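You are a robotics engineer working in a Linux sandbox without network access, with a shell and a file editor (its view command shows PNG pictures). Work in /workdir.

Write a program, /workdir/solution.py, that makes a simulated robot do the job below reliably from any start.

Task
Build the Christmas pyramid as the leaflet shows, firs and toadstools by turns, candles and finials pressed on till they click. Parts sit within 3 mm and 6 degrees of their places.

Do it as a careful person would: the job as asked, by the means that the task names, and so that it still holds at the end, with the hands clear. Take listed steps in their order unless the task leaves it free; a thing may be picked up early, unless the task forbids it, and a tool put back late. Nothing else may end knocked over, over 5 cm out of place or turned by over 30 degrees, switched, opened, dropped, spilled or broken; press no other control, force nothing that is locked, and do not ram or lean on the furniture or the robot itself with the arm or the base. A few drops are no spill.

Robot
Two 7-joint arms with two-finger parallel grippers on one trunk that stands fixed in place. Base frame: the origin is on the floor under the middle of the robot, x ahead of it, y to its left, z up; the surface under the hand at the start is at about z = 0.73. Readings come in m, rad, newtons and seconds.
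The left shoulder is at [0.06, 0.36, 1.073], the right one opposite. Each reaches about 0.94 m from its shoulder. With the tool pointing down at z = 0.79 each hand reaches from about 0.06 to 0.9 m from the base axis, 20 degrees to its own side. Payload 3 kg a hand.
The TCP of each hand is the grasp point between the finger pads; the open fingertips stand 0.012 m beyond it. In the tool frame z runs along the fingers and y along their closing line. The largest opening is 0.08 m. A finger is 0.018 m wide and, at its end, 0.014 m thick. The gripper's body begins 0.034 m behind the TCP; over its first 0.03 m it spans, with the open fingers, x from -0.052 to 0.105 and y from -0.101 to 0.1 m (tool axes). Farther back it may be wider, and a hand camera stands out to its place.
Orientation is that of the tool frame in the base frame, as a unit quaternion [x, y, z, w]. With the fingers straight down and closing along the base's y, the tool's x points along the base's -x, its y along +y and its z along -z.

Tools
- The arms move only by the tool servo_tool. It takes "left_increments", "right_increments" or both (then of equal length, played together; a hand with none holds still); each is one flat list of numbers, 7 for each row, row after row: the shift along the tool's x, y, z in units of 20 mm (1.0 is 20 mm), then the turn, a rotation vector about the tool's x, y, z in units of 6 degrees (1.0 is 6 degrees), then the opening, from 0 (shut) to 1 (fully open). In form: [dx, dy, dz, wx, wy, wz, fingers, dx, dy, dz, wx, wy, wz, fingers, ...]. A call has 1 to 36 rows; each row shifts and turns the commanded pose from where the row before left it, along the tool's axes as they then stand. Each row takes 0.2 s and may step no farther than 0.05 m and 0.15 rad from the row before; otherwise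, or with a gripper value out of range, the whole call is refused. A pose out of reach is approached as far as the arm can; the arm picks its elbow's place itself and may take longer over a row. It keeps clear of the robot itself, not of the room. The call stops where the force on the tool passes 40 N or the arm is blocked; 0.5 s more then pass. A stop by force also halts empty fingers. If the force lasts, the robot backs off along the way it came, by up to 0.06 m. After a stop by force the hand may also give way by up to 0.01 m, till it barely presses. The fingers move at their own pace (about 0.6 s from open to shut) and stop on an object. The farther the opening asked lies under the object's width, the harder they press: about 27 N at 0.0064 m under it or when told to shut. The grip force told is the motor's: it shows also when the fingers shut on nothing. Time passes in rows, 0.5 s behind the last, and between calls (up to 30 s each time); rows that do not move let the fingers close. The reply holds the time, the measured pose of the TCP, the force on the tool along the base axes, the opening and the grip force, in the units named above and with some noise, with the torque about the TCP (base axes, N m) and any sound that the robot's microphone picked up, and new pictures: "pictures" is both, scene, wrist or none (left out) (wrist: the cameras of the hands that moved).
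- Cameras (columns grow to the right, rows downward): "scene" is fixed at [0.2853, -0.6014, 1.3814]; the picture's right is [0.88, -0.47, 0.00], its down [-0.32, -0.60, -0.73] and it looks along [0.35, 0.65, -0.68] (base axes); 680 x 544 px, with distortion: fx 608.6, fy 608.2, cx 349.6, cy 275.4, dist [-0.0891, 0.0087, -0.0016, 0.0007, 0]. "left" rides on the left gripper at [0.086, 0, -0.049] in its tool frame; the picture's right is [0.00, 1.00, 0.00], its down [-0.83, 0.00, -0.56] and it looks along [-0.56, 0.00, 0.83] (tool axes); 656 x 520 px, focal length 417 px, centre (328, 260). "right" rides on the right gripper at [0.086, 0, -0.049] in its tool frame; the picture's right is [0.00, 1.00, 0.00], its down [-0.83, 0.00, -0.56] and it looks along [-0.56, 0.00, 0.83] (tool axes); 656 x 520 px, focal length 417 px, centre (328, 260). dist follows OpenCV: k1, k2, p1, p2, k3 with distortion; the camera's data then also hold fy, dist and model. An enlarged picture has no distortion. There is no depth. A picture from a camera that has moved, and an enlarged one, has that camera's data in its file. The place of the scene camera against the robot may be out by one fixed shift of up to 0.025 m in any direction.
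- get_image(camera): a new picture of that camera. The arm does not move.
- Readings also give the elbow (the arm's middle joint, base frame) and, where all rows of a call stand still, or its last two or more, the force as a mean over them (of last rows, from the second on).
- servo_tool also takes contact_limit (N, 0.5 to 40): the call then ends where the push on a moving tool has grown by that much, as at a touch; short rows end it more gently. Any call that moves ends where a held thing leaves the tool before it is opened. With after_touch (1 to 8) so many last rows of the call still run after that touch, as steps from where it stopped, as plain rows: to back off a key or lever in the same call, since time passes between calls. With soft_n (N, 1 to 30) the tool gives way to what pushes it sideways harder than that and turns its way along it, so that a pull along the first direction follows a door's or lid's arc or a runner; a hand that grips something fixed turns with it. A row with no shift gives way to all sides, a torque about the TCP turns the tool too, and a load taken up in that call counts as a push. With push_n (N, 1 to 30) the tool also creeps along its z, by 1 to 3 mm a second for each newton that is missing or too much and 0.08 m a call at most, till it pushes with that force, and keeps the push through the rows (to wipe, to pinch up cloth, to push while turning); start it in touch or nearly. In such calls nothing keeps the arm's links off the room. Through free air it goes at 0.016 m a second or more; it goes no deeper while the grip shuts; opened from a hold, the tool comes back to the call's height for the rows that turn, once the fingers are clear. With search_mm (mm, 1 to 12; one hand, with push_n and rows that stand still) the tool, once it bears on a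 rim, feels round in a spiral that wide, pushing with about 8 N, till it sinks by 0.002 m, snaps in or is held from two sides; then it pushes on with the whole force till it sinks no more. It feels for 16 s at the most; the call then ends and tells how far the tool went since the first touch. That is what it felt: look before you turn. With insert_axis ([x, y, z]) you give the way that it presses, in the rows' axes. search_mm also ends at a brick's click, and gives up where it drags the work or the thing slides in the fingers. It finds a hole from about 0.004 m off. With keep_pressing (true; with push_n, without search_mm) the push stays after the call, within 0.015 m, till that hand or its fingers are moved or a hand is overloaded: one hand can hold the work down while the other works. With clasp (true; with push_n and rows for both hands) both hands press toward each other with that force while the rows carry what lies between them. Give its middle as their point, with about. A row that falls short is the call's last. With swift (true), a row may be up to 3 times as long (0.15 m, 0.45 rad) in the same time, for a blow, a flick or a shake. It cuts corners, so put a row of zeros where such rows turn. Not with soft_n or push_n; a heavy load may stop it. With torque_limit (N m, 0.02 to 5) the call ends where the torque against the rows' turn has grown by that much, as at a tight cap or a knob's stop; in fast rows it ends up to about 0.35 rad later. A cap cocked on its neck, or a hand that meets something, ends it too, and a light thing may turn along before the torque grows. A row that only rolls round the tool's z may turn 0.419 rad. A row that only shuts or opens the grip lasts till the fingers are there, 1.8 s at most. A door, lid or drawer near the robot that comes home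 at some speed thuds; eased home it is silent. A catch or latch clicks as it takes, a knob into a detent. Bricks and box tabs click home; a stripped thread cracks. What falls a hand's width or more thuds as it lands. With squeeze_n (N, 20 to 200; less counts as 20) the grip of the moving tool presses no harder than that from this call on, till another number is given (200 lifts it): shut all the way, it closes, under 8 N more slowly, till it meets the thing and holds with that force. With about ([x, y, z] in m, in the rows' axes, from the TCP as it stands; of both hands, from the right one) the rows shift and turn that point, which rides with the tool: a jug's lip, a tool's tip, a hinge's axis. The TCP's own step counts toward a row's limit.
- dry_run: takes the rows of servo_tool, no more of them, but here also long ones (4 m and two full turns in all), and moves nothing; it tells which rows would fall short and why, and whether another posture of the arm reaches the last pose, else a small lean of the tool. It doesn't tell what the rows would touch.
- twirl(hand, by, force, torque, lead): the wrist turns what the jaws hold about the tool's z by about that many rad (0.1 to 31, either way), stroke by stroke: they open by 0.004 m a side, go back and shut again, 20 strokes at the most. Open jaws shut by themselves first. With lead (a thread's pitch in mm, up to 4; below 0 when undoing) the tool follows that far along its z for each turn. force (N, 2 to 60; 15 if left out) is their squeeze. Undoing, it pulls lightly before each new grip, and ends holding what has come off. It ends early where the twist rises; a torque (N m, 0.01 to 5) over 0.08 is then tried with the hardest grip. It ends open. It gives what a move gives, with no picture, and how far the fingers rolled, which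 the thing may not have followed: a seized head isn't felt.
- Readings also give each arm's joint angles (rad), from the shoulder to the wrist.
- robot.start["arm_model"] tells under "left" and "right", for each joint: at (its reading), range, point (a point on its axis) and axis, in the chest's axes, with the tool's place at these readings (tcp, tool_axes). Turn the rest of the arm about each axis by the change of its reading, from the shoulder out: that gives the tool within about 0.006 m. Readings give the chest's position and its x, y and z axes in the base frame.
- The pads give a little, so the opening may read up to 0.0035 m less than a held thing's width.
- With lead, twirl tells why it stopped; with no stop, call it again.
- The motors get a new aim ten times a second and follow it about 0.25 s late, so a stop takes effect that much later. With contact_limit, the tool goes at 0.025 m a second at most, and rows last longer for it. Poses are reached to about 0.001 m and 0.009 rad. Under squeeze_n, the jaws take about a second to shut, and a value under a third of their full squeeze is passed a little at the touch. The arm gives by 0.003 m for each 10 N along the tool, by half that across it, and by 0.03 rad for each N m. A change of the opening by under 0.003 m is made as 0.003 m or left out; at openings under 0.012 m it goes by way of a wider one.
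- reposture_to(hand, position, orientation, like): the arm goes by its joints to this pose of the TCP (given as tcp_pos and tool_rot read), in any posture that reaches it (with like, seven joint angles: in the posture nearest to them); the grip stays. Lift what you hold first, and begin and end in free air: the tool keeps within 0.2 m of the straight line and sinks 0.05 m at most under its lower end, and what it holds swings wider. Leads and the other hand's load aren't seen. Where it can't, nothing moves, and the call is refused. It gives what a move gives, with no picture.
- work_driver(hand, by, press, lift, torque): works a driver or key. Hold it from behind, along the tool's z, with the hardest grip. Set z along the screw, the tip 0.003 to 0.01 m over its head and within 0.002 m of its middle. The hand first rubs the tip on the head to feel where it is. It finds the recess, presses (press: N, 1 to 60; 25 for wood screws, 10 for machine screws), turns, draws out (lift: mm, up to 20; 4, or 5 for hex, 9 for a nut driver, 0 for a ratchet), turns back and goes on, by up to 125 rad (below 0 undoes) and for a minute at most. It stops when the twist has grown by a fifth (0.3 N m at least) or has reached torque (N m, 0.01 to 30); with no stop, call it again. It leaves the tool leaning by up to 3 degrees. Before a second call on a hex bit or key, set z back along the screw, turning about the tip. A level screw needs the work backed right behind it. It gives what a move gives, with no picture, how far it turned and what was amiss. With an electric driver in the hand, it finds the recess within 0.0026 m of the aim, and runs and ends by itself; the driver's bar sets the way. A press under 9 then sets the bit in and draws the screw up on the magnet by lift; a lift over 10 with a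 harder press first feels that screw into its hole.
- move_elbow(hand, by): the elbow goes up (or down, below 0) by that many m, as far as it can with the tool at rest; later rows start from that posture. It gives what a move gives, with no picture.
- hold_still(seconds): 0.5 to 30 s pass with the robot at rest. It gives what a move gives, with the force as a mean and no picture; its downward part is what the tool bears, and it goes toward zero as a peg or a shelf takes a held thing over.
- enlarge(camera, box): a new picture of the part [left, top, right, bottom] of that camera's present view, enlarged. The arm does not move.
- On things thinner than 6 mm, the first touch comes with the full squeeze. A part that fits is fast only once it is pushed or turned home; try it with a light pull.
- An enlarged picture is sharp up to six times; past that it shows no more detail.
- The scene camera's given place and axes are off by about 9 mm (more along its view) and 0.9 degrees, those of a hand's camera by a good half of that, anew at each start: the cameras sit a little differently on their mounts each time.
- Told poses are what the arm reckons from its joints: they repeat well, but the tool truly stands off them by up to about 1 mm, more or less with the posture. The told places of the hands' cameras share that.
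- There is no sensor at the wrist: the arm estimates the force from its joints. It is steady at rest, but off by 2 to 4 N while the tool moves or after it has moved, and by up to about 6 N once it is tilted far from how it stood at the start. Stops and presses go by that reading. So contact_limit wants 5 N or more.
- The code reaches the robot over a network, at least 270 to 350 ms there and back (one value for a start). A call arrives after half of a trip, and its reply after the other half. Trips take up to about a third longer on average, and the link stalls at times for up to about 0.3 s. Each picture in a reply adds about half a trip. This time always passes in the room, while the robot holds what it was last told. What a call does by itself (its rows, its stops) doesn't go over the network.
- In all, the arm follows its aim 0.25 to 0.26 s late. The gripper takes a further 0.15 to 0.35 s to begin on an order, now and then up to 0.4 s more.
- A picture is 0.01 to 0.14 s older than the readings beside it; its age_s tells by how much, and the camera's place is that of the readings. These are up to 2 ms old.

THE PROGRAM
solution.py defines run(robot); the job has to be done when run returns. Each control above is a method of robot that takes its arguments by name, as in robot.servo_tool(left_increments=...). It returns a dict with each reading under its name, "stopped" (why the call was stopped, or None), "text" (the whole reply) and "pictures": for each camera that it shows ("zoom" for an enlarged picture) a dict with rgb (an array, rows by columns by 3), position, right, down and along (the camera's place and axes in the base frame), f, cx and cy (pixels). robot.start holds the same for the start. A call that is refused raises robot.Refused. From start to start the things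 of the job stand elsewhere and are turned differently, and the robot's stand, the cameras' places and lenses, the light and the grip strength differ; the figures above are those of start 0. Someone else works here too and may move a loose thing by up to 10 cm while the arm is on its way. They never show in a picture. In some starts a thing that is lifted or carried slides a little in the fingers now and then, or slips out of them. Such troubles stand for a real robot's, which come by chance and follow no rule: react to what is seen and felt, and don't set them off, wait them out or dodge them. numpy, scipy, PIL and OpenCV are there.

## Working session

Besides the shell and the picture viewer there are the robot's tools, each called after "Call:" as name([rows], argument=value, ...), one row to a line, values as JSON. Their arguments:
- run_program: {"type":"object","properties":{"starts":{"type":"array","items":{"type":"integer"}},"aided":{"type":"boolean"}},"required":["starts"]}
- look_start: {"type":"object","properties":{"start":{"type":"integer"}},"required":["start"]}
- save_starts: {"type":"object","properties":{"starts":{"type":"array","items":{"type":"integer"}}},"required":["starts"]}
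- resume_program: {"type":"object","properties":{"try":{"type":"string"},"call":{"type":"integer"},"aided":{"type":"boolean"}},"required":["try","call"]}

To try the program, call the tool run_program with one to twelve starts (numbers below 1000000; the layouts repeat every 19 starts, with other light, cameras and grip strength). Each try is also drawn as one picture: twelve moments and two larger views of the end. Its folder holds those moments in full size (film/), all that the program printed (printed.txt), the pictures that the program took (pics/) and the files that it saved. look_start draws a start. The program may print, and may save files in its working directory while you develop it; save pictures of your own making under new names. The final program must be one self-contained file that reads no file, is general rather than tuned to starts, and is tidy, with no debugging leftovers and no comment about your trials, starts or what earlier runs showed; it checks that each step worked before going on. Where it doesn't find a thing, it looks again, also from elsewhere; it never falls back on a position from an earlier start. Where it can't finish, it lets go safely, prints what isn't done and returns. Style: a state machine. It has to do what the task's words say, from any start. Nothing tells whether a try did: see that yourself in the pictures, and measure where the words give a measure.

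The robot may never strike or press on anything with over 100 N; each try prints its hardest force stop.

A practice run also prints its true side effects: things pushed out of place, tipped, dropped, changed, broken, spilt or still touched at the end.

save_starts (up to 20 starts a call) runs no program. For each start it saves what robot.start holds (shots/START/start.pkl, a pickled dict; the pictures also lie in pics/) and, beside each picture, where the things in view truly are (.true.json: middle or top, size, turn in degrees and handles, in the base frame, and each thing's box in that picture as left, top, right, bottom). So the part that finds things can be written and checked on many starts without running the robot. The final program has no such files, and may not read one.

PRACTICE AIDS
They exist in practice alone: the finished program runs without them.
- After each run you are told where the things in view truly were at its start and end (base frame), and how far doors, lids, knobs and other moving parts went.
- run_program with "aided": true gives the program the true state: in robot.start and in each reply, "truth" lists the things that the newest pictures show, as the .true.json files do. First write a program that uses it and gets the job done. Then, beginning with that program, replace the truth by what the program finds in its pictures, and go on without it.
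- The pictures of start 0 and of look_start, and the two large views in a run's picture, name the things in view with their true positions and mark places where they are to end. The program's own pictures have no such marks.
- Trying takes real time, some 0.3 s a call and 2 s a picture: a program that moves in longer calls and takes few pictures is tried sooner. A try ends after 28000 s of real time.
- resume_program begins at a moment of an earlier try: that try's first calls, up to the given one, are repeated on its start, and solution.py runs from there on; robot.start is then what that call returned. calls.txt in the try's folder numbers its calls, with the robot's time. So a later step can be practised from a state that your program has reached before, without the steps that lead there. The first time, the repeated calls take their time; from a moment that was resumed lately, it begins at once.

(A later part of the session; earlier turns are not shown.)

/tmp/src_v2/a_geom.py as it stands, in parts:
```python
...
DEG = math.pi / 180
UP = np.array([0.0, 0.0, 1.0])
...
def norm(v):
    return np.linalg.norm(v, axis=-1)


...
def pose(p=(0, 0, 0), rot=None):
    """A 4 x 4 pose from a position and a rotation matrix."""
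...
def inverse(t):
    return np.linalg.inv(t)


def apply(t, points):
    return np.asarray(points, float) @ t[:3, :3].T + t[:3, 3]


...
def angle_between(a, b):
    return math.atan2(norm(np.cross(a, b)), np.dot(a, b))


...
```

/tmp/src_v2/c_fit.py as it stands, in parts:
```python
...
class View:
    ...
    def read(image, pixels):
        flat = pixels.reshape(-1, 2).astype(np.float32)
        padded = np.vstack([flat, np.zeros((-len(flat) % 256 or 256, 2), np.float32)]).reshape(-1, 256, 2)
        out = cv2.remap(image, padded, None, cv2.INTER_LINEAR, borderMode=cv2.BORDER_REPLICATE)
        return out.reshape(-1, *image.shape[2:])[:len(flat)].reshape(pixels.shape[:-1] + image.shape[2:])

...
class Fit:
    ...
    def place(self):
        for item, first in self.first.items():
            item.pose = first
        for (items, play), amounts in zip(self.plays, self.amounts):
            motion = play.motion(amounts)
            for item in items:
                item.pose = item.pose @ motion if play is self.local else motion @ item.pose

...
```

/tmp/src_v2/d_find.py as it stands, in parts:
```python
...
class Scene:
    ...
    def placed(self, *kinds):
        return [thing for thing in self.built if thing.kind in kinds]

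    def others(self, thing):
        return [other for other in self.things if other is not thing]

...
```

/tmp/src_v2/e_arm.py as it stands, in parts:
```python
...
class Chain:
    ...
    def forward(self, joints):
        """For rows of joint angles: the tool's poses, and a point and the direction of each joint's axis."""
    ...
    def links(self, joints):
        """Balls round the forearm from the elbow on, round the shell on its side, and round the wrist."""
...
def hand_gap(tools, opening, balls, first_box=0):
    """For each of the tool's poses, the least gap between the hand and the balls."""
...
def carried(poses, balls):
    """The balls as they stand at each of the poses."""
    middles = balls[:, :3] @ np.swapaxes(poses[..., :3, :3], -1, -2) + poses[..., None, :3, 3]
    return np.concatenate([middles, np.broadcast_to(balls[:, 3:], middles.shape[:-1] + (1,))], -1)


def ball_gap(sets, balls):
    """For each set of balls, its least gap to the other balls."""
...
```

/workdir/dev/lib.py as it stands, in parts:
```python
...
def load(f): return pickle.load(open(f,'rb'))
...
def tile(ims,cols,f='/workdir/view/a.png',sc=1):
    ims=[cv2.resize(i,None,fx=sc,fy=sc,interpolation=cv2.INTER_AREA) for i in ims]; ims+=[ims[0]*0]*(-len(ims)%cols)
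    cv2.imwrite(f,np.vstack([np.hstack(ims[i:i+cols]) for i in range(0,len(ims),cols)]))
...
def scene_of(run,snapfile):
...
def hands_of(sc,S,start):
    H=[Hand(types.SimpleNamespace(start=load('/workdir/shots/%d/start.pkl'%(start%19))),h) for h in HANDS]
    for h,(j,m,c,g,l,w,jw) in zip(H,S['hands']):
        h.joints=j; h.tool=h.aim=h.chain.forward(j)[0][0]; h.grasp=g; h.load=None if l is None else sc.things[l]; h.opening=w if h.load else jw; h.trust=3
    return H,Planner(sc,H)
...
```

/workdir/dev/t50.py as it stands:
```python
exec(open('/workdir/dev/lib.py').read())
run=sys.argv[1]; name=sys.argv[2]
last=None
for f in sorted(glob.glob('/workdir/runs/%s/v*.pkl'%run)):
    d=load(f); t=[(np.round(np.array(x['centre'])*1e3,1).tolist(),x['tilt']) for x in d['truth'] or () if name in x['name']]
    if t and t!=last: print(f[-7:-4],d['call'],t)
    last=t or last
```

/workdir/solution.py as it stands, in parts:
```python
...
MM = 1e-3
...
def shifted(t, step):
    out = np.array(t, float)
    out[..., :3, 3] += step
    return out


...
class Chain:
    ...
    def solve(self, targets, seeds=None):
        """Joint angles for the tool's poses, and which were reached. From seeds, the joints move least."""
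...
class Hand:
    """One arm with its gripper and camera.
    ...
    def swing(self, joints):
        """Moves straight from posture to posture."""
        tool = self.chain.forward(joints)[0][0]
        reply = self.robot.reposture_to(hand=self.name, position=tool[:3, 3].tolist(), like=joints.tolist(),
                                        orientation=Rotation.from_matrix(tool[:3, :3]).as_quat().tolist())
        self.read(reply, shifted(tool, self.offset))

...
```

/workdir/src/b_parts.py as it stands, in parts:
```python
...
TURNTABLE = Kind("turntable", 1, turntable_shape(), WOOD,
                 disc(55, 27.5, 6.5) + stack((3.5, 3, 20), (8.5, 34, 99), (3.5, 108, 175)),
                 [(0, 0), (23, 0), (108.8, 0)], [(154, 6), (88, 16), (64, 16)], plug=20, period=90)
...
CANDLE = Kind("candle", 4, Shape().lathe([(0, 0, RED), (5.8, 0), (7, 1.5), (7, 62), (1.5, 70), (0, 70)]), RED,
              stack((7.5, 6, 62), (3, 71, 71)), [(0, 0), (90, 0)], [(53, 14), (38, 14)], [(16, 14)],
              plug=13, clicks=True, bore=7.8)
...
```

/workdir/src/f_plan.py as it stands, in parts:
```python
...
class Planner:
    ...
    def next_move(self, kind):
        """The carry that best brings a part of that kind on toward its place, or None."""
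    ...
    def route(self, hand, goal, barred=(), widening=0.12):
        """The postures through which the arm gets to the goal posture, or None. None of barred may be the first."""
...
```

View /workdir/runs/030_start321/film.png

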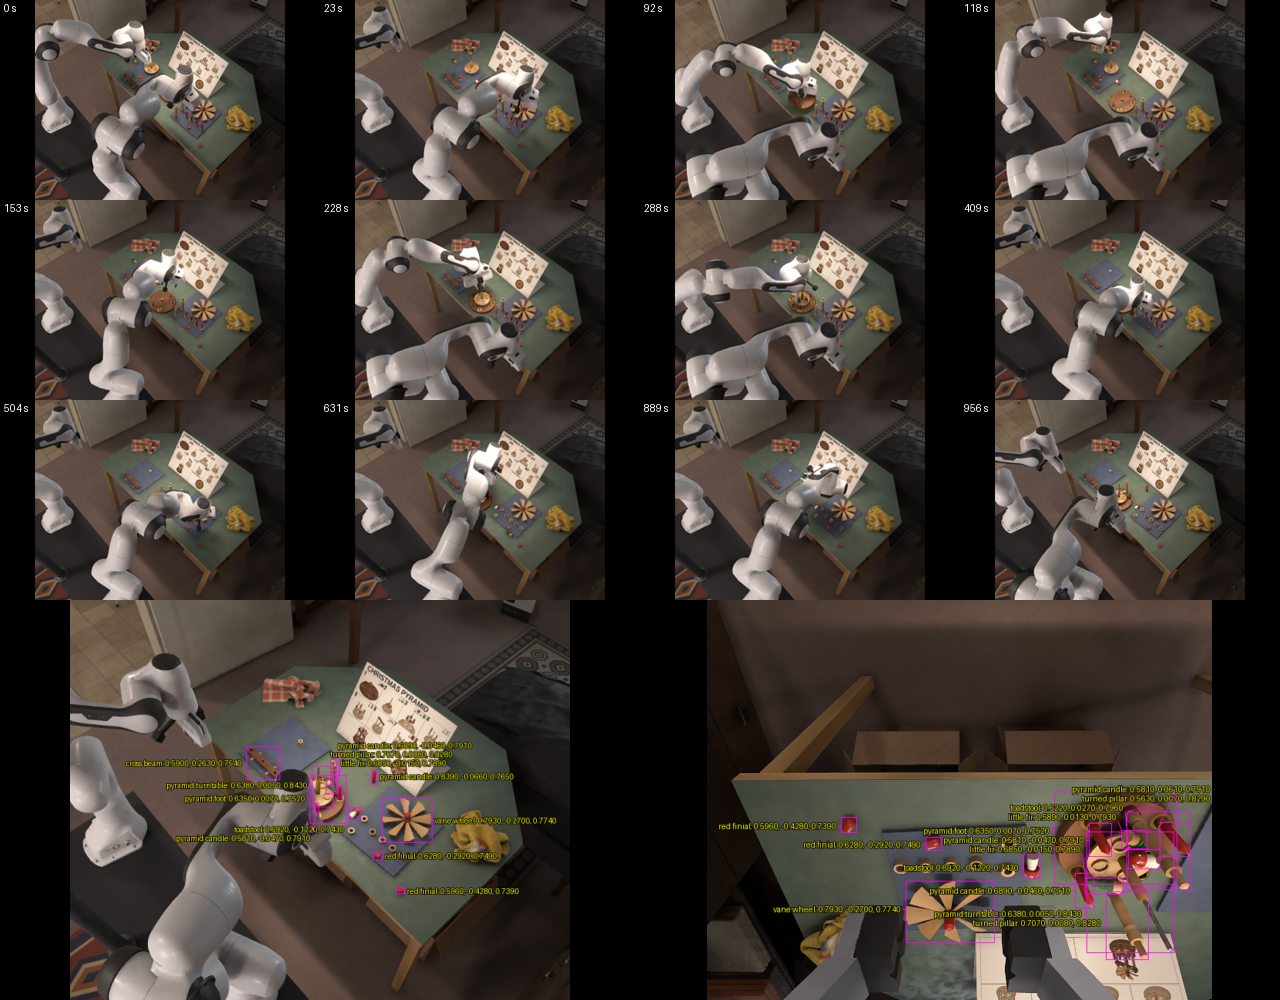

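```bash
cd /workdir && export OMP_NUM_THREADS=1 OPENBLAS_NUM_THREADS=1 && sed -n 130,134p runs/030_start314/calls.txt | cut -c1-400; sed -n 232,236p runs/030_start321/calls.txt | cut -c1-400; cat > dev/t81.py <<'EOF'
exec(open('/workdir/dev/lib.py').read())
np.set_printoptions(precision=2)
def show(P,h,a,b):
    sh=np.linspace(0,1,21)[:,None]; J=a+(b-a)*sh; print('dq',b-a)
    T=h.chain.forward(J)[0]
    for s,j,t in zip(sh[:,0],J,T):
        row=[]
        for name,f in(('hand',lambda B:hand_gap(t[None],h.opening,B)[0]),('link',lambda B:ball_gap(h.chain.links(j),B)[0]),('load',lambda B:ball_gap(carried(t@h.grasp,h.load.kind.balls)[None],B)[0] if h.load else 1)):
            g,n=min((f(o.balls),o.kind.name) for o in P.scene.others(h.load)); row.append('%s %3.0f %-9s'%(name,g*1e3,n))
        print('  %.2f'%s,np.round(t[:3,3]*1e3),*row)
if __name__=='__main__':
    run,s0,s1=sys.argv[1:4]
    sc,S=scene_of(run,s0); H,P=hands_of(sc,S,int(run.split('start')[1])); h=H[S['hand']]
    _,S1=scene_of(run,s1); show(P,h,h.joints,np.array(S1['hands'][S['hand']][0]))
EOF
python3 dev/t81.py 030_start314 s131_convey s132_aim
```

```text
130 357.5 s servo_tool
131 359.6 s servo_tool
132 365.8 s reposture_to
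133 366.9 s servo_tool
134 370.5 s servo_tool
232 588.9 s reposture_to
233 595.5 s reposture_to
234 596.8 s reposture_to
235 597.8 s servo_tool
236 599.4 s reposture_to
dq [ 0.01  0.2   0.27 -0.48 -0.27  0.6  -3.36]
  0.00 [777. 321. 810.] hand  64 beam      link 100 beam      load 100 beam     
  0.05 [776. 308. 811.] hand  60 beam      link 100 beam      load 100 beam     
  0.10 [776. 296. 812.] hand  58 beam      link 100 beam      load 100 beam     
  0.15 [775. 285. 814.] hand  61 beam      link 100 beam      load 100 beam     
  0.20 [773. 273. 816.] hand  65 beam      link 100 beam      load 100 beam     
  0.25 [772. 262. 818.] hand  66 beam      link 100 beam      load 100 beam     
  0.30 [770. 252. 820.] hand  65 foot      link 100 beam      load  49 foot     
  0.35 [768. 242. 822.] hand  61 foot      link 100 beam      load  44 foot     
  0.40 [766. 232. 824.] hand  58 foot      link 100 beam      load  40 foot     
  0.45 [763. 223. 827.] hand  50 turntable link 100 beam      load  38 foot     
  0.50 [761. 214. 829.] hand  38 turntable link 100 beam      load  34 turntable
  0.55 [758. 206. 832.] hand  33 turntable link 100 beam      load  30 turntable
  0.60 [755. 197. 835.] hand  28 turntable link 100 beam      load  27 turntable
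  0.65 [752. 190. 838.] hand  20 turntable link 100 beam      load  26 turntable
  0.70 [749. 183. 841.] hand  15 turntable link 100 beam      load  26 turntable
  0.75 [745. 176. 844.] hand  20 turntable link 100 beam      load  26 turntable
  0.80 [742. 170. 847.] hand  26 turntable link 100 beam      load  28 turntable
  0.85 [738. 164. 850.] hand  21 turntable link 100 beam      load  29 turntable
  0.90 [735. 158. 854.] hand  18 turntable link 100 beam      load  25 turntable
  0.95 [731. 153. 857.] hand  15 turntable link 100 beam      load  20 turntable
  1.00 [728. 148. 861.] hand  14 turntable link 100 beam      load  15 turntable
```

```bash
cd /workdir && export OMP_NUM_THREADS=1 OPENBLAS_NUM_THREADS=1 && cat > /tmp/v.py <<'EOF'
__name__='x'
exec(open('/workdir/dev/t81.py').read())
run='030_start321'; sc,S=scene_of(run,'s231_choose'); H,P=hands_of(sc,S,321); h=H[1]; h.opening=.013
print(h.joints,[ (t.kind.name,t.pose[:3,3]*1e3) for t in sc.built[:1]])
c=P.next_move(CANDLE); r=P.route(h,c.place.joints); print(r)
a=h.joints
for b in r: show(P,h,a,b); a=b
_,S1=scene_of(run,'s234_recover'); print(S1['hands'][1][0])
EOF
python3 /tmp/v.py; python3 dev/t50.py 030_start321 foot | tail -8
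```

```text
[ 0.39  1.15  0.42  0.8  -0.49  1.5  -3.47] [('foot', array([638.41, -20.68, 730.35]))]
[[ 0.61  1.07 -0.05  0.72 -0.12  1.66 -2.29]
 [ 1.    0.99 -0.64  1.14  0.27  1.23  1.77]
 [ 0.99  1.05 -0.63  1.15  0.28  1.17  1.78]]
dq [ 0.22 -0.08 -0.46 -0.08  0.37  0.17  1.18]
  0.00 [699.  28. 864.] hand  18 pillar    link 100 beam      load  28 turntable
  0.05 [698.  27. 866.] hand  15 pillar    link 100 beam      load  28 turntable
  0.10 [697.  26. 868.] hand  14 pillar    link 100 beam      load  28 fir      
  0.15 [696.  24. 870.] hand  13 pillar    link 100 beam      load  26 fir      
  0.20 [696.  23. 872.] hand  13 pillar    link 100 beam      load  25 fir      
  0.25 [695.  22. 874.] hand  14 pillar    link 100 beam      load  24 fir      
  0.30 [695.  22. 877.] hand  16 pillar    link 100 beam      load  23 fir      
  0.35 [694.  21. 879.] hand  16 pillar    link 100 beam      load  22 fir      
  0.40 [693.  20. 882.] hand  16 pillar    link 100 beam      load  21 fir      
  0.45 [693.  19. 885.] hand  17 pillar    link 100 beam      load  21 fir      
  0.50 [692.  19. 889.] hand  18 pillar    link 100 beam      load  21 fir      
  0.55 [692.  19. 892.] hand  19 pillar    link 100 beam      load  21 fir      
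  0.60 [691.  18. 896.] hand  21 pillar    link 100 beam      load  21 fir      
  0.65 [690.  18. 899.] hand  21 pillar    link 100 beam      load  21 pillar   
  0.70 [690.  18. 903.] hand  22 pillar    link 100 beam      load  21 pillar   
  0.75 [689.  18. 907.] hand  23 pillar    link 100 beam      load  20 pillar   
  0.80 [688.  18. 911.] hand  24 pillar    link 100 beam      load  20 pillar   
  0.85 [688.  18. 916.] hand  26 pillar    link 100 beam      load  20 pillar   
  0.90 [687.  18. 920.] hand  29 pillar    link 100 beam      load  19 pillar   
  0.95 [686.  18. 925.] hand  32 pillar    link 100 beam      load  20 pillar   
  1.00 [685.  19. 929.] hand  35 turntable link 100 beam      load  21 pillar   
dq [ 0.39 -0.08 -0.6   0.42  0.39 -0.44  4.06]
  0.00 [685.  19. 929.] hand  35 turntable link 100 beam      load  21 pillar   
  0.05 [684.  22. 925.] hand  36 turntable link 100 beam      load  22 pillar   
  0.10 [683.  26. 920.] hand  36 turntable link 100 beam      load  24 pillar   
  0.15 [682.  28. 916.] hand  36 turntable link 100 beam      load  26 pillar   
  0.20 [681.  31. 912.] hand  34 turntable link 100 beam      load  29 pillar   
  0.25 [681.  33. 909.] hand  34 turntable link 100 beam      load  27 fir      
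  0.30 [680.  34. 906.] hand  38 turntable link 100 beam      load  26 fir      
  0.35 [680.  36. 903.] hand  40 turntable link 100 beam      load  25 fir      
  0.40 [680.  37. 900.] hand  30 turntable link 100 beam      load  24 fir      
  0.45 [680.  38. 898.] hand  25 turntable link 100 beam      load  24 fir      
  0.50 [681.  38. 897.] hand  24 turntable link 100 beam      load  25 fir      
  0.55 [682.  38. 896.] hand  29 turntable link 100 beam      load  25 fir      
  0.60 [683.  38. 895.] hand  38 turntable link 100 beam      load  27 fir      
  0.65 [684.  38. 895.] hand  29 turntable link 100 beam      load  28 fir      
  0.70 [685.  37. 895.] hand  20 turntable link 100 beam      load  29 fir      
  0.75 [687.  36. 895.] hand  13 turntable link 100 beam      load  31 fir      
  0.80 [689.  35. 896.] hand  12 turntable link 100 beam      load  32 fir      
  0.85 [691.  34. 898.] hand  13 turntable link 100 beam      load  34 fir      
  0.90 [693.  33. 900.] hand  13 turntable link 100 beam      load  36 fir      
  0.95 [695.  31. 902.] hand  14 turntable link 100 beam      load  39 fir      
  1.00 [698.  29. 905.] hand  17 turntable link 100 beam      load  42 fir      
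dq [-0.01  0.05  0.02  0.01  0.02 -0.06  0.01]
  0.00 [698.  29. 905.] hand  17 turntable link 100 beam      load  42 fir      
  0.05 [698.  29. 904.] hand  16 turntable link 100 beam      load  41 fir      
  0.10 [698.  29. 902.] hand  15 turntable link 100 beam      load  40 fir      
  0.15 [698.  29. 900.] hand  13 turntable link 100 beam      load  40 fir      
  0.20 [698.  29. 898.] hand  12 turntable link 100 beam      load  39 fir      
  0.25 [698.  29. 896.] hand  11 turntable link 100 beam      load  38 fir      
  0.30 [698.  29. 894.] hand  10 turntable link 100 beam      load  37 fir      
  0.35 [698.  29. 892.] hand  10 turntable link 100 beam      load  37 fir      
  0.40 [698.  29. 890.] hand   9 turntable link 100 beam      load  36 fir      
  0.45 [698.  30. 888.] hand   8 turntable link 100 beam      load  36 fir      
  0.50 [698.  30. 886.] hand   8 turntable link 100 beam      load  35 fir      
  0.55 [698.  30. 884.] hand   8 turntable link 100 beam      load  35 fir      
  0.60 [698.  29. 882.] hand   8 turntable link 100 beam      load  34 fir      
  0.65 [698.  29. 880.] hand   8 turntable link 100 beam      load  34 fir      
  0.70 [698.  29. 878.] hand   8 turntable link 100 beam      load  33 fir      
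  0.75 [698.  29. 876.] hand   8 turntable link 100 beam      load  33 fir      
  0.80 [698.  29. 874.] hand   8 turntable link 100 beam      load  32 fir      
  0.85 [698.  29. 872.] hand   8 turntable link 100 beam      load  32 fir      
  0.90 [698.  29. 870.] hand   8 turntable link 100 beam      load  32 fir      
  0.95 [698.  29. 868.] hand   8 turntable link 100 beam      load  30 turntable
  1.00 [698.  29. 865.] hand   8 turntable link 100 beam      load  29 turntable
[ 0.95  1.02 -0.6   1.08  0.27  1.27  1.74]
024 30 [([640.0, -20.0, 801.0], 0)]
025 33 [([641.0, -20.0, 752.0], 0)]
053 112 [([638.0, -21.0, 752.0], 0)]
090 235 [([634.0, 8.0, 752.0], 0)]
095 249 [([635.0, 7.0, 753.0], 1)]
096 251 [([635.0, 7.0, 754.0], 2)]
097 253 [([636.0, 7.0, 754.0], 2)]
098 256 [([635.0, 7.0, 752.0], 0)]
```

```bash
cd /workdir && export OMP_NUM_THREADS=1 OPENBLAS_NUM_THREADS=1 && cat > /tmp/v.py <<'EOF'
__name__='x'
exec(open('/workdir/dev/t81.py').read())
def grid(P,h,a,b):
    B=np.vstack([o.balls for o in P.scene.built]); ss=np.linspace(0,1,21)
    print('rows: share of others; cols: share of j7')
    for s in ss[::2]:
        J=np.tile(a+(b-a)*s,(21,1)); J[:,6]=a[6]+(b[6]-a[6])*ss; T=h.chain.forward(J)[0]
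        t=h.chain.forward(a+(b-a)*s)[0][0]
        rod=inverse(t)@np.append(apply(P.scene.placed(TURNTABLE)[0].pose,UP*.178),1)
        print('%.1f'%s,' '.join('%3.0f'%g for g in hand_gap(T,h.opening,B)*1e3),' tilt %.0f'%(angle_between(-UP,t[:3,2])/DEG),'rod tip in tool',np.round(rod[:3]*1e3))
run='030_start314'; sc,S=scene_of(run,'s131_convey'); H,P=hands_of(sc,S,314); h=H[0]; _,S1=scene_of(run,'s132_aim'); grid(P,h,h.joints,np.array(S1['hands'][0][0]))
run='030_start321'; sc,S=scene_of(run,'s231_choose'); H,P=hands_of(sc,S,321); h=H[1]; h.opening=.013
r=np.array([[ 0.61,1.07,-0.05,0.72,-0.12,1.66,-2.29],[ 1.,0.99,-0.64,1.14,0.27,1.23,1.77]]); grid(P,h,h.joints,r[0]); grid(P,h,r[0],r[1])
EOF
python3 /tmp/v.py; python3 - <<'EOF'
import pickle
s=pickle.load(open('/workdir/shots/0/start.pkl','rb')); print(s['arm_model']['left']['range'])
EOF
```

```text
rows: share of others; cols: share of j7
0.0 100 100 100 100 100 100 100 100 100 100  99  98  98  97  98  98  97  98  99 100 100  tilt 30 rod tip in tool [217.  93. -14.]
0.1  85  85  87  88  90  91  90  89  87  86  85  85  84  84  84  84  84  84  84  85  86  tilt 31 rod tip in tool [216.  13. -14.]
0.2  74  74  74  75  76  77  76  75  75  75  75  75  75  75  74  74  74  74  74  74  74  tilt 33 rod tip in tool [190. -54. -15.]
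0.3  66  67  67  66  66  65  65  65  65  65  65  65  65  65  65  66  66  67  67  66  67  tilt 35 rod tip in tool [ 147. -103.  -16.]
0.4  57  58  58  58  58  58  58  58  58  56  52  53  55  52  53  56  56  56  57  58  58  tilt 36 rod tip in tool [  95. -132.  -17.]
0.5  49  48  44  44  48  51  50  50  50  43  38  39  40  39  39  46  49  49  49  49  50  tilt 38 rod tip in tool [  43. -140.  -18.]
0.6  39  36  32  32  36  44  45  45  44  32  25  27  28  26  26  34  39  39  38  39  41  tilt 39 rod tip in tool [  -3. -132.  -19.]
0.7  31  28  22  22  25  34  40  40  38  25  15  15  16  15  15  24  31  32  32  31  32  tilt 41 rod tip in tool [ -39. -111.  -20.]
0.8  27  23  16  15  18  26  34  36  33  21  11   9   9   9   9  16  26  27  27  27  27  tilt 42 rod tip in tool [-63. -83. -21.]
0.9  19  21  14  13  14  20  29  28  26  17   9   8   8   8   8  11  16  17  18  20  23  tilt 44 rod tip in tool [-75. -54. -22.]
1.0  11  13  15  13  13  17  23  24  21  15   9   7   7   7   7   8  10  11  11  12  14  tilt 45 rod tip in tool [-76. -26. -22.]
rows: share of others; cols: share of j7
0.0  18  16  14  12  10   8   6   5   4   4   4   4   4   4   4   4   4   4   4   4   4  tilt 15 rod tip in tool [-90. -26. -47.]
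0.1  17  15  13  12  10   9   8   7   7   7   7   7   7   7   7   7   7   7   7   7   7  tilt 16 rod tip in tool [-89. -15. -43.]
0.2  17  16  14  13  12  12  11  11  11  11  11  11  11  11  11  11  11  11  11  11  11  tilt 17 rod tip in tool [-88.  -4. -39.]
0.3  19  18  17  16  16  16  16  16  16  16  16  16  16  16  16  16  16  16  16  16  15  tilt 17 rod tip in tool [-84.   7. -34.]
0.4  19  18  18  18  17  16  16  15  15  16  16  16  17  17  16  16  16  15  15  16  15  tilt 18 rod tip in tool [-80.  16. -28.]
0.5  19  18  18  18  17  17  16  16  17  17  17  17  17  17  17  17  16  16  17  17  17  tilt 19 rod tip in tool [-75.  25. -22.]
0.6  21  20  20  19  19  19  19  19  20  20  20  20  20  19  19  19  19  19  19  20  20  tilt 19 rod tip in tool [-68.  32. -15.]
0.7  21  21  21  21  21  21  22  22  22  22  22  22  22  21  21  21  21  21  22  22  22  tilt 19 rod tip in tool [-61.  39.  -8.]
0.8  22  22  22  22  22  23  23  23  23  23  23  22  22  22  22  22  22  23  23  24  24  tilt 20 rod tip in tool [-53.  44.  -0.]
0.9  26  26  26  26  26  27  27  27  26  26  26  26  26  26  26  26  26  27  27  28  28  tilt 20 rod tip in tool [-44.  47.   8.]
1.0  31  32  32  32  32  32  32  32  32  32  31  31  31  32  32  32  33  33  33  34  35  tilt 20 rod tip in tool [-35.  50.  17.]
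rows: share of others; cols: share of j7
0.0  35  35  35  36  35  35  36  34  32  31  32  32  32  31  32  34  35  35  36  36  35  tilt 20 rod tip in tool [-35.  50.  17.]
0.1  36  35  36  36  35  37  39  37  35  34  34  35  34  34  34  35  35  35  36  35  36  tilt 20 rod tip in tool [-6. 66.  9.]
0.2  33  33  33  33  33  35  39  41  39  38  37  38  38  37  37  34  33  33  33  33  34  tilt 19 rod tip in tool [28. 66.  3.]
0.3  27  27  27  27  28  32  38  43  36  33  33  36  42  37  31  28  27  27  27  27  29  tilt 19 rod tip in tool [58. 49. -3.]
0.4  22  22  22  22  24  30  37  37  30  27  28  33  41  34  27  23  22  22  22  22  27  tilt 19 rod tip in tool [77. 20. -8.]
0.5  18  18  18  18  21  28  37  33  26  23  24  30  39  31  23  18  18  18  18  19  25  tilt 18 rod tip in tool [ 81. -14. -12.]
0.6  15  15  15  15  19  27  36  30  23  20  21  28  38  29  21  15  15  15  15  16  23  tilt 18 rod tip in tool [ 69. -46. -15.]
0.7  13  13  13  13  17  26  35  29  21  18  19  26  37  29  20  14  13  13  13  14  22  tilt 17 rod tip in tool [ 46. -70. -17.]
0.8  13  13  13  13  16  25  34  29  21  18  18  25  35  29  20  13  13  13  13  13  20  tilt 17 rod tip in tool [ 16. -82. -18.]
0.9  13  13  13  13  15  23  32  31  22  18  18  24  33  31  21  14  13  13  13  13  19  tilt 17 rod tip in tool [-15. -81. -17.]
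1.0  15  15  15  15  16  22  31  35  26  20  20  23  32  33  25  17  15  15  15  15  18  tilt 16 rod tip in tool [-42. -70. -16.]
[[-2.86234, 2.86234], [-1.72788, 1.72788], [-2.86234, 2.86234], [0.10472, 3.03687], [-2.86234, 2.86234], [-0.57596, 3.12414], [-3.64774, 2.07694]]
```

```bash
cd /workdir && export OMP_NUM_THREADS=1 OPENBLAS_NUM_THREADS=1 && cat > dev/t82.py <<'EOF'
exec(open('/workdir/dev/lib.py').read())
import re
out=[]
for rd in sorted(glob.glob('/workdir/runs/'+sys.argv[1])):
    run=rd.split('/')[-1]
    if not glob.glob(rd+'/ground.pkl'): continue
    log=open(rd+'/log.txt').read(); sw={int(m[0]):np.array(m[1].split(),float) for m in re.findall(r'#(\d+) swing . \[([^\]]*)\]',log)}
    tm={int(l.split()[0]):float(l.split()[1]) for l in open(rd+'/calls.txt') if l[0].isdigit()}
    snaps=sorted((int(f.split('/')[-1][1:4]),f.split('_')[-1][:-4]) for f in glob.glob(rd+'/s[0-9]*.pkl'))
    for n,st in snaps:
        if st not in('convey',): continue
        nx=[m for m,s in snaps if m>n and s=='aim']
        if not nx or not all(k in sw for k in range(n+1,nx[0]+1)): continue
        sc,S=scene_of(run,'s%03d_convey'%n); H,P=hands_of(sc,S,int(run.split('start')[1])); h=H[S['hand']]
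        if not sc.built: continue
        b=np.array(load(rd+'/s%03d_aim.pkl'%nx[0])['hands'][S['hand']][0])
        r=[b] if nx[0]==n+1 else P.route(h,b)
        if r is None or len(r)!=nx[0]-n: continue
        a=h.joints; B=np.vstack([o.balls for o in sc.built])
        for k,b in enumerate(r):
            J=a+(b-a)*np.linspace(0,1,41)[:,None]; T=h.chain.forward(J)[0]; g=hand_gap(T,h.opening,B); lg=ball_gap(carried(T@h.grasp,h.load.kind.balls),B)
            ok=norm(T[-1,:3,3]*1e3-sw[n+1+k])<8
            if ok: out.append((run,n+1+k,b-a,g,lg,tm[n+1+k]-tm[n+k],k))
            a=b
pickle.dump(out,open(sys.argv[2],'wb'))
EOF
(python3 dev/t82.py '02[0-4]*' /tmp/sw1.pkl &) ; python3 dev/t82.py '0[23][05-9]*' /tmp/sw2.pkl; sleep 5; python3 - <<'EOF'
import pickle,numpy as np
np.set_printoptions(precision=2,suppress=True,linewidth=200)
O=list({(o[0],o[1]):o for f in('/tmp/sw1.pkl','/tmp/sw2.pkl') for o in pickle.load(open(f,'rb'))}.values()); print(len(O))
for o in sorted(O,key=lambda o:-abs(o[2][6])):
    g=o[3][4:36]; 
    if abs(o[2][6])>1.7 and g.min()<.045: print(o[0],o[1],o[2],'gap %.0f at %.2f load %.0f dt %.1f'%(g.min()*1e3,(4+g.argmin())/40,o[4][4:36].min()*1e3,o[5]))
print([(round(np.abs(o[2]).max(),2),int(np.abs(o[2]).argmax()),round(o[5],1)) for o in sorted(O,key=lambda o:np.abs(o[2]).max()) if o[6]>0][::8])
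EOF
```

```text
1050
028_start313 63 [ 0.53 -0.2  -0.01  0.15 -1.45 -0.51  3.76] gap 17 at 0.82 load 33 dt 6.3
028_start310 100 [-0.22  0.62  0.9  -0.77 -0.3   1.01 -3.55] gap 16 at 0.60 load 19 dt 6.0
030_start314 132 [ 0.01  0.2   0.27 -0.48 -0.27  0.6  -3.36] gap 15 at 0.70 load 26 dt 6.2
025_start105 129 [ 0.04 -0.06  0.21 -0.01 -0.2   0.25 -3.27] gap 36 at 0.88 load 34 dt 5.8
023_start203 109 [ 1.27 -0.2  -0.77  0.35 -0.65 -0.84  3.23] gap 19 at 0.85 load 39 dt 6.0
030_start314 143 [-0.35  0.36  0.09 -0.56  0.51  0.61 -3.18] gap 25 at 0.40 load 27 dt 16.2
030_start317 76 [ 1.28 -0.14 -0.77  0.24 -0.78 -0.68  3.09] gap 22 at 0.85 load 40 dt 5.6
022_start211 63 [ 1.13 -0.29 -0.62  0.49 -0.67 -0.93  2.94] gap 23 at 0.85 load 40 dt 5.8
025_start205 98 [-0.27 -0.13  0.58  0.48 -0.95 -1.26  2.8 ] gap 27 at 0.88 load 28 dt 4.9
022_start205 98 [-0.24 -0.13  0.55  0.48 -0.94 -1.26  2.79] gap 26 at 0.88 load 28 dt 1.4
030_start319 75 [-0.3  -0.13  0.58  0.49 -0.95 -1.25  2.78] gap 27 at 0.88 load 28 dt 5.0
026_start306 62 [ 1.17 -0.24 -0.67  0.37 -0.75 -0.76  2.78] gap 28 at 0.85 load 43 dt 5.4
025_start207 75 [ 1.19 -0.21 -0.69  0.32 -0.72 -0.74  2.76] gap 26 at 0.85 load 41 dt 5.4
022_start208 96 [ 2.62 -0.29 -2.04  0.67 -0.21 -0.38  2.7 ] gap 40 at 0.62 load 79 dt 7.6
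025_start208 98 [ 2.61 -0.3  -2.04  0.67 -0.22 -0.38  2.7 ] gap 39 at 0.62 load 78 dt 6.2
024_start216 62 [ 0.92 -0.31 -0.53  0.46 -0.7  -0.82  2.6 ] gap 22 at 0.80 load 36 dt 5.0
030_start321 97 [ 0.63 -0.23 -0.17  0.38 -0.68 -0.97  2.58] gap 16 at 0.88 load 32 dt 4.7
028_start311 63 [ 0.96 -0.3  -0.57  0.46 -0.66 -0.81  2.58] gap 21 at 0.80 load 36 dt 4.9
021_start101 92 [ 0.45  0.26 -0.2  -0.88  0.49  1.57 -2.53] gap 43 at 0.88 load 30 dt 4.6
028_start309 246 [ 0.25  0.33  0.2  -0.68  1.25  0.14 -2.5 ] gap 33 at 0.88 load 29 dt 5.3
024_start214 235 [ 0.22  0.3   0.19 -0.61  1.28  0.12 -2.47] gap 31 at 0.88 load 28 dt 5.2
023_start210 149 [ 0.22  0.1  -0.12 -0.25  0.64 -0.08  2.39] gap 19 at 0.85 load 53 dt 4.5
022_start206 95 [-0.03 -0.23  0.37  0.66 -0.73 -1.22  2.34] gap 31 at 0.88 load 31 dt 4.6
022_start211 226 [ 0.53  0.06 -0.08 -0.47  0.3   0.06 -2.32] gap 43 at 0.88 load 39 dt 5.0
023_start196 248 [ 0.35  0.37  0.17 -0.71  1.34 -0.13 -2.12] gap 33 at 0.88 load 28 dt 4.6
022_start211 181 [-0.25 -0.66 -0.29  0.39  0.87  0.9  -2.03] gap 25 at 0.38 load 30 dt 4.3
028_start308 222 [ 0.57  0.05 -0.02 -0.3  -1.29  0.51 -1.92] gap 43 at 0.55 load 98 dt 4.4
030_start317 232 [ 0.2  -0.43  0.27  0.44 -0.23 -0.38 -1.92] gap 32 at 0.85 load 34 dt 3.7
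026_start305 107 [ 0.5  -0.17  0.08 -0.39 -0.51  0.5  -1.88] gap 33 at 0.42 load 46 dt 4.3
024_start216 106 [-0.04 -0.15  0.05  0.22  1.03 -0.17 -1.81] gap 29 at 0.88 load 26 dt 4.0
021_start101 79 [ 0.53 -0.35  0.09  0.08 -0.5   0.19 -1.79] gap 41 at 0.55 load 47 dt 3.8
028_start308 166 [-0.39 -0.36 -0.07 -0.05  0.32  0.75 -1.78] gap 40 at 0.40 load 55 dt 3.9
025_start105 97 [ 0.22  0.43 -0.09 -0.19 -0.61 -0.59  1.73] gap 16 at 0.88 load 26 dt 3.3
024_start219 84 [ 0.21  0.42 -0.08 -0.19 -0.61 -0.59  1.73] gap 17 at 0.88 load 26 dt 3.4
030_start314 100 [ 0.22  0.43 -0.09 -0.2  -0.61 -0.58  1.73] gap 18 at 0.88 load 27 dt 3.4
025_start219 99 [ 0.23  0.43 -0.09 -0.19 -0.6  -0.59  1.72] gap 16 at 0.88 load 27 dt 3.4
[(np.float64(0.06), 1, 1.3), (np.float64(0.07), 1, 1.9), (np.float64(0.08), 0, 1.3), (np.float64(0.09), 3, 1.3), (np.float64(0.1), 0, 1.2), (np.float64(0.11), 3, 1.3), (np.float64(0.12), 6, 1.0), (np.float64(0.13), 0, 1.3), (np.float64(0.15), 1, 1.3), (np.float64(0.16), 3, 1.3), (np.float64(0.19), 6, 1.4), (np.float64(0.2), 0, 1.5), (np.float64(0.21), 3, 1.4), (np.float64(0.23), 3, 1.6), (np.float64(0.24), 1, 1.7), (np.float64(0.26), 5, 1.6), (np.float64(0.27), 3, 1.5), (np.float64(0.27), 5, 1.5), (np.float64(0.28), 1, 1.5), (np.float64(0.28), 6, 1.3), (np.float64(0.29), 0, 2.2), (np.float64(0.31), 5, 1.4), (np.float64(0.31), 0, 1.5), (np.float64(0.33), 0, 1.6), (np.float64(0.34), 6, 1.4), (np.float64(0.35), 5, 1.5), (np.float64(0.37), 0, 1.7), (np.float64(0.38), 5, 1.6), (np.float64(0.42), 5, 1.6), (np.float64(0.44), 3, 1.7), (np.float64(0.46), 1, 1.8), (np.float64(0.48), 6, 1.7), (np.float64(0.53), 3, 2.0), (np.float64(0.55), 1, 1.9), (np.float64(0.57), 1, 2.1), (np.float64(0.61), 4, 2.1), (np.float64(0.63), 6, 1.9), (np.float64(0.66), 4, 2.0), (np.float64(0.7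), 4, 2.0), (np.float64(0.74), 6, 2.1), (np.float64(0.75), 6, 2.0), (np.float64(0.77), 6, 2.0), (np.float64(0.79), 6, 2.2), (np.float64(0.81), 4, 2.4), (np.float64(0.85), 6, 2.2), (np.float64(0.9), 6, 2.2), (np.float64(0.97), 2, 2.5), (np.float64(0.99), 6, 3.0), (np.float64(1.04), 6, 2.7), (np.float64(1.1), 6, 2.7), (np.float64(1.2), 6, 2.6), (np.float64(1.29), 6, 2.8), (np.float64(1.45), 6, 2.9), (np.float64(1.6), 6, 3.2), (np.float64(1.73), 6, 3.3)]
```

```bash
cd /workdir && export OMP_NUM_THREADS=1 OPENBLAS_NUM_THREADS=1 && cat > dev/t83.py <<'EOF'
import pickle,glob,numpy as np,re,sys
for rd in sorted(glob.glob('/workdir/runs/'+sys.argv[1])):
    last=None
    for f in sorted(glob.glob(rd+'/v[0-9]*.pkl')):
        d=pickle.load(open(f,'rb')); t=[x for x in d['truth'] or () if 'foot' in x['name']]
        if not t or abs(t[0]['centre'][2]-.752)>.003: continue
        c=np.array([*t[0]['centre'][:2],t[0]['yaw']])*(1e3,1e3,1)
        if last is not None and (np.abs(c-last[0])[:2].max()>3.5) and last[1]>40: print(rd[14:],'calls',last[1],d['call'],'moved',np.round(c-last[0]),'to',np.round(c),flush=True)
        last=c,d['call']
EOF
ls -d runs/0[123]* | wc -l; timeout 500 python3 dev/t83.py '0[123]*'
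```

```text
85
016_start40 calls 95 100 moved [-4.  0.  0.] to [637. -31. -14.]
018_start52 calls 72 77 moved [-1.  4.  4.] to [639. 135. 174.]
022_start205 calls 47 55 moved [-113.  -38.   -4.] to [640.  32. -10.]
023_start210 calls 70 75 moved [ 4.  3. -4.] to [694.  34. -14.]
025_start205 calls 48 56 moved [-113.  -38.   -4.] to [640.  32. -10.]
025_start219 calls 119 125 moved [ 6. -1. -7.] to [696. 139. -17.]
030_start314 calls 128 133 moved [-18.  12.  10.] to [670. 153.   1.]
030_start321 calls 231 235 moved [-4. 29.  7.] to [634.   8. 180.]
```

```bash
cd /workdir && for a in "016_start40 95 100" "018_start52 72 77" "023_start210 70 75" "025_start219 119 125"; do set -- $a; echo "== $a"; awk -v a="#$2 " -v b="#$3 " 'index($0,a){p=1} p{print} index($0,b){q=1} q&&/sight/{exit}' runs/$1/log.txt | cut -c1-170 | grep -v "^[A-Z]* t=\|height\|lag" | head -16; done
```

```text
== 016_start40 95 100
   #95 servo l rows 2 lim 8 -> z 78.3 F [1.5, -0.1, 0.9] open 22.1  
    refit v47 q 0.41 [ 1.3  0.1 -0.5] [-0.   0.4  0. ] err [-4.   1.4  6.6] tilt 0/26 z0 50
    sight v47 True q 0.84 [ 0.3 -0.1 -0. ] err [-0.8  1.  -1.6] tilt 0/0 z0 0 tt lean [-5.6 -1.5] yaw 69
   #96 servo l rows 7 lim 8 -> z 78.5 F [1.9, 0.1, 0.9] open 22.1 stopped in row 4 (left hand): the force on the tool changed by as much as w 
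   #97 servo l rows 7 lim 15 -> z 77.6 F [1.7, 0.0, 1.8] open 22.1 stopped in row 6 (left hand): the force on the tool changed by as much as w 
   #98 servo l rows 1 lim FEEL -> z 73.5 F [1.0, -1.8, 9.0] open 22.2  ['the left tool went since the first touch: [-0.0019, 0.0064, -0.0041]']
   #99 servo l rows 3 lim None -> z 74.1 F [0.8, 0.0, 0.3] open 22.2  
   #100 servo l rows 1 lim None -> z 74.5 F [0.7, 0.1, 0.3] open 22.2  
    refit v48 q 0.45 [ 1.2 -0.3 -0.9] [1.2 0.3 1.2] err [-3.8  1.4  5.2] tilt 2/23 z0 49
    sight v48 True q 0.72 [-4.2 -0.4 -0. ] err [-1.   0.5 -1.6] tilt 0/0 z0 0 tt lean [-2.7  1.9] yaw 63
== 018_start52 72 77
   #72 servo l rows 1 lim None -> z 237.5 F [0.3, 0.0, -0.2] open 17.6  
    sight v39 True q 0.87 [-0.5 -0.7 -0.3] err [-0.7 -0.6 -0.1] tilt 0/0 z0 0 tt lean [5.2 2.8] yaw 29
   turntable err [-1.1 -0.2 -0.1] tilt 2/2 z0 22
   #73 servo l rows 13 lim 8 -> z 181.1 F [0.0, 0.5, 0.3] open 17.6  
   #74 servo l rows 1 lim None -> z 181.0 F [0.1, 0.9, 0.2] open 6.0  
   #75 servo l rows 24 lim None -> z 181.4 F [2.7, 2.5, 0.4] open 6.0  
   #76 servo l rows 1 lim None -> z 181.2 F [1.4, 0.7, 0.1] open 18.0  
   #77 servo l rows 8 lim None -> z 237.8 F [1.0, 0.7, 0.1] open 18.0  
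    sight v40 True q 0.76 [1.2 3.9 0. ] err [ 1.5 -0.6 -0. ] tilt 0/0 z0 0 tt lean [-7.  1.] yaw 164
== 023_start210 70 75
   #70 servo l rows 1 lim None -> z 237.6 F [-1.8, -0.6, 0.3] open 17.8  
    sight v38 True q 0.89 [ 0.9  0.  -0.3] err [ 2.2 -0.8 -0. ] tilt 0/0 z0 0 tt lean [-3.5  6.6] yaw 14
   turntable err [ 1.5 -0.5 -0.1] tilt 2/2 z0 21
   #71 servo l rows 13 lim 8 -> z 180.8 F [-2.0, -0.6, -0.6] open 17.8  
   #72 servo l rows 1 lim None -> z 181.0 F [-2.1, -0.8, -0.3] open 5.5  
   #73 servo l rows 24 lim None -> z 180.9 F [-3.0, 1.9, -1.2] open 5.5  
   #74 servo l rows 1 lim None -> z 181.2 F [-1.1, 0.9, -1.3] open 18.5  
   #75 servo l rows 8 lim None -> z 238.0 F [-0.3, 0.1, -0.9] open 18.5  
    sight v39 True q 0.79 [ 0.8  3.7 -0.2] err [-0.9  0.1 -0.3] tilt 0/0 z0 0 tt lean [ 5.1 -5. ] yaw -116
== 025_start219 119 125
   #119 servo l rows 1 lim None -> z 238.0 F [-1.1, 1.0, 0.0] open 17.6  
    sight v50 True q 0.86 [ 0.  -0.6 -0.8] err [ 0.4  0.1 -0.4] tilt 0/0 z0 0 tt lean [-2.1  5.6] yaw -43
   turntable err [ 1.3 -0.1 -0.5] tilt 2/2 z0 22
   #120 servo l rows 13 lim 8 -> z 179.9 F [-1.4, 1.0, 1.2] open 17.6  
   #121 servo l rows 1 lim None -> z 180.2 F [-0.4, 0.7, 0.3] open 6.1  
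   #122 servo l rows 36 lim None -> z 180.9 F [-1.4, 4.5, 1.2] open 5.9  
   #123 servo l rows 6 lim None -> z 180.5 F [2.4, 1.7, 0.3] open 5.9  
   #124 servo l rows 1 lim None -> z 179.7 F [-2.0, 0.9, -0.3] open 17.8  
   #125 servo l rows 8 lim None -> z 236.5 F [-2.1, 0.7, -0.5] open 17.8  
    sight v51 True q 0.76 [ 4.2  0.7 -0.5] err [-1.3  1.9 -1. ] tilt 0/0 z0 0 tt lean [-2.7 -6.8] yaw 108
```

```bash
cd /workdir && export OMP_NUM_THREADS=1 OPENBLAS_NUM_THREADS=1 && cat mk.py; cat > dev/x1.py <<'EOF'
import pickle,sys
S=pickle.load(open('/workdir/runs/030_start314/s132_aim.pkl','rb')); b=[float(x) for x in S['hands'][0][0]]
src=''.join(open('/workdir/src/%s.py'%f).read() for f in ('a_geom','b_parts','c_fit','d_find','e_arm','f_plan','g_hand'))
src+='''
def run(robot):
    np.set_printoptions(precision=2,suppress=True,linewidth=200)
    h=Hand(robot,'left'); h.jaws=0; a=h.joints; b=np.array(%r); N=%s; up=%s
    def foot():
        t=robot.get_image(camera='scene')['truth']; return [(x['centre'],x['yaw'],x['tilt']) for x in t if 'foot' in x['name'] or 'turnt' in x['name']]
    if up:
        a=h.chain.solve(shifted(h.chain.forward(a)[0][0],UP*up*MM),a)[0][0]; b=h.chain.solve(shifted(h.chain.forward(b)[0][0],UP*up*MM),b)[0][0]; h.swing(a)
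    print(foot())
    for s in N:
        j=a+(b-a)*s; h.swing(j); print(s,h.joints-j,h.force,h.stopped,foot())
'''%(b,sys.argv[1],sys.argv[2])
open('/workdir/solution.py','w').write(src)
EOF
python3 dev/x1.py "[.4,.5,.6,.65,.7,.75,.8,.85,.9,.95,1]" 0
```

```text
# usage: mk.py final | dev [stop_after] [run_dir snapshot]
import sys,pickle,base64,glob
src=''.join(open('/workdir/src/'+f+'.py').read() for f in('a_geom','b_parts','c_fit','d_find','e_arm','f_plan','g_hand','h_job'))
if sys.argv[1]=='dev':
    src=src.replace('''            print(f"The {thing.kind.name} is in place.")\n''','')+open('/workdir/dev/hook.py').read()+'STOP_AFTER=%d\n'%int((sys.argv[2:] or [0])[0])
    if len(sys.argv)>3:
        d=dict(ground=pickle.load(open(sys.argv[3]+'/ground.pkl','rb')),snap=pickle.load(open(glob.glob(sys.argv[3]+'/s%03d_choose.pkl'%int(sys.argv[4]))[0],'rb')))
        src+='import base64\nRESUME=pickle.loads(base64.b64decode(%r))\n'%base64.b64encode(pickle.dumps(d))
    else: src+='RESUME=None\n'
open('/workdir/solution.py','w').write(src); compile(src,'s','exec')
```

Call:
resume_program(try="runs/030_start314", call=131, aided=true)

```text
start 314: the program ran to its end; ended at 382 s after 23 calls; force stops 0; side effects: py toadstool1 is still touched; picture: runs/031_start314/film.png
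truly, at the start (base frame, m): pyramid foot middle [0.767, 0.141, 0.752], turned -91.0 degrees; pyramid turntable middle [0.868, 0.396, 0.829], turned 50.0 degrees; little fir middle [0.671, 0.486, 0.768], turned -126.0 degrees; toadstool middle [0.71, 0.377, 0.761], turned 125.0 degrees; little fir middle [0.72, 0.435, 0.768], turned -90.0 degrees; toadstool middle [0.832, 0.273, 0.743], turned 177.0 degrees; cross beam middle [0.653, 0.363, 0.754], turned -96.0 degrees; turned pillar middle [0.71, -0.007, 0.814], turned -90.0 degrees; turned pillar middle [0.645, -0.006, 0.814], turned -90.0 degrees; vane wheel middle [0.802, -0.117, 0.774], turned -90.0 degrees; red finial middle [0.63, -0.057, 0.749], turned -149.0 degrees; red finial middle [0.622, -0.201, 0.749], turned -75.0 degrees; pyramid candle middle [0.691, -0.061, 0.775], turned -90.0 degrees; pyramid candle middle [0.69, -0.105, 0.775], turned -90.0 degrees; pyramid candle middle [0.69, -0.149, 0.775], turned -90.0 degrees; pyramid candle middle [0.69, -0.193, 0.775], turned -90.0 degrees
truly, at the end (base frame, m): pyramid foot middle [0.688, 0.141, 0.752], turned -9.0 degrees; pyramid turntable middle [0.685, 0.14, 0.843], turned 50.0 degrees; little fir middle [0.683, 0.175, 0.81], turned -125.0 degrees; toadstool middle [0.652, 0.138, 0.802], turned -40.0 degrees; little fir middle [0.689, 0.106, 0.81], turned 119.0 degrees; toadstool middle [0.723, 0.144, 0.853], turned 102.0 degrees; cross beam middle [0.653, 0.363, 0.754], turned -96.0 degrees; turned pillar middle [0.71, -0.007, 0.814], turned -90.0 degrees; turned pillar middle [0.645, -0.006, 0.814], turned -90.0 degrees; vane wheel middle [0.802, -0.117, 0.774], turned -90.0 degrees; red finial middle [0.63, -0.057, 0.749], turned -132.0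 degrees; red finial middle [0.676, -0.305, 0.741], turned -70.0 degrees; pyramid candle middle [0.691, -0.061, 0.775], turned -90.0 degrees; pyramid candle middle [0.69, -0.105, 0.775], turned -90.0 degrees; pyramid candle middle [0.69, -0.149, 0.775], turned -90.0 degrees; pyramid candle middle [0.69, -0.193, 0.775], turned -90.0 degrees
[([0.688, 0.141, 0.752], -9.0, 0), ([0.685, 0.14, 0.843], 50.0, 2)]
0.4 [-0.01  0.    0.02  0.   -0.01 -0.    0.  ] [ 0.7 -4.2 -3.5] None [([0.688, 0.141, 0.752], -9.0, 0), ([0.685, 0.14, 0.843], 50.0, 2)]
0.5 [-0.03 -0.    0.05  0.   -0.04 -0.02  0.02] [ 0.6 -1.2 -2.3] None [([0.688, 0.141, 0.752], -9.0, 0), ([0.685, 0.14, 0.843], 50.0, 2)]
0.6 [ 0.    0.   -0.01 -0.    0.01  0.01 -0.  ] [-0.6  0.6 -1.5] None [([0.688, 0.141, 0.752], -9.0, 0), ([0.685, 0.14, 0.843], 50.0, 2)]
0.65 [-0.01 -0.01  0.01  0.01 -0.   -0.01  0.  ] [ 0.4 -1.7 -2. ] None [([0.688, 0.141, 0.752], -9.0, 0), ([0.685, 0.14, 0.843], 50.0, 2)]
0.7 [-0.02 -0.    0.03  0.01 -0.02 -0.01  0.01] [ 0.2 -0.3 -2.5] None [([0.688, 0.141, 0.752], -9.0, 0), ([0.685, 0.14, 0.843], 50.0, 2)]
0.75 [-0.03  0.01  0.04 -0.01 -0.04 -0.    0.02] [-0.1 -2.2 -3.1] None [([0.688, 0.141, 0.752], -9.0, 0), ([0.685, 0.14, 0.843], 50.0, 2)]
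0.8 [-0.01  0.    0.01 -0.   -0.01  0.    0.01] [ 0.8  0.8 -2.1] None [([0.688, 0.141, 0.752], -9.0, 0), ([0.685, 0.14, 0.843], 50.0, 2)]
0.85 [-0.02 -0.    0.03  0.   -0.03 -0.01  0.01] [ 0.5  0.7 -2.1] None [([0.688, 0.141, 0.752], -9.0, 0), ([0.685, 0.14, 0.843], 50.0, 2)]
0.9 [ 0.   -0.01 -0.01  0.01  0.01 -0.   -0.  ] [ 0.8 -0.5 -2.7] None [([0.688, 0.141, 0.752], -9.0, 0), ([0.685, 0.14, 0.843], 50.0, 2)]
0.95 [-0.01  0.01  0.01 -0.01 -0.01  0.    0.01] [ 0.5 -2.  -1.6] None [([0.688, 0.141, 0.752], -9.0, 0), ([0.685, 0.14, 0.843], 50.0, 2)]
1 [-0.02 -0.    0.03  0.01 -0.02 -0.01  0.01] [ 0.8 -2.5 -3.1] None [([0.688, 0.141, 0.752], -9.0, 0), ([0.685, 0.14, 0.843], 50.0, 2)]
```

```bash
cd /workdir && python3 dev/x1.py "[1]" 12
```

```text
(no output)
```

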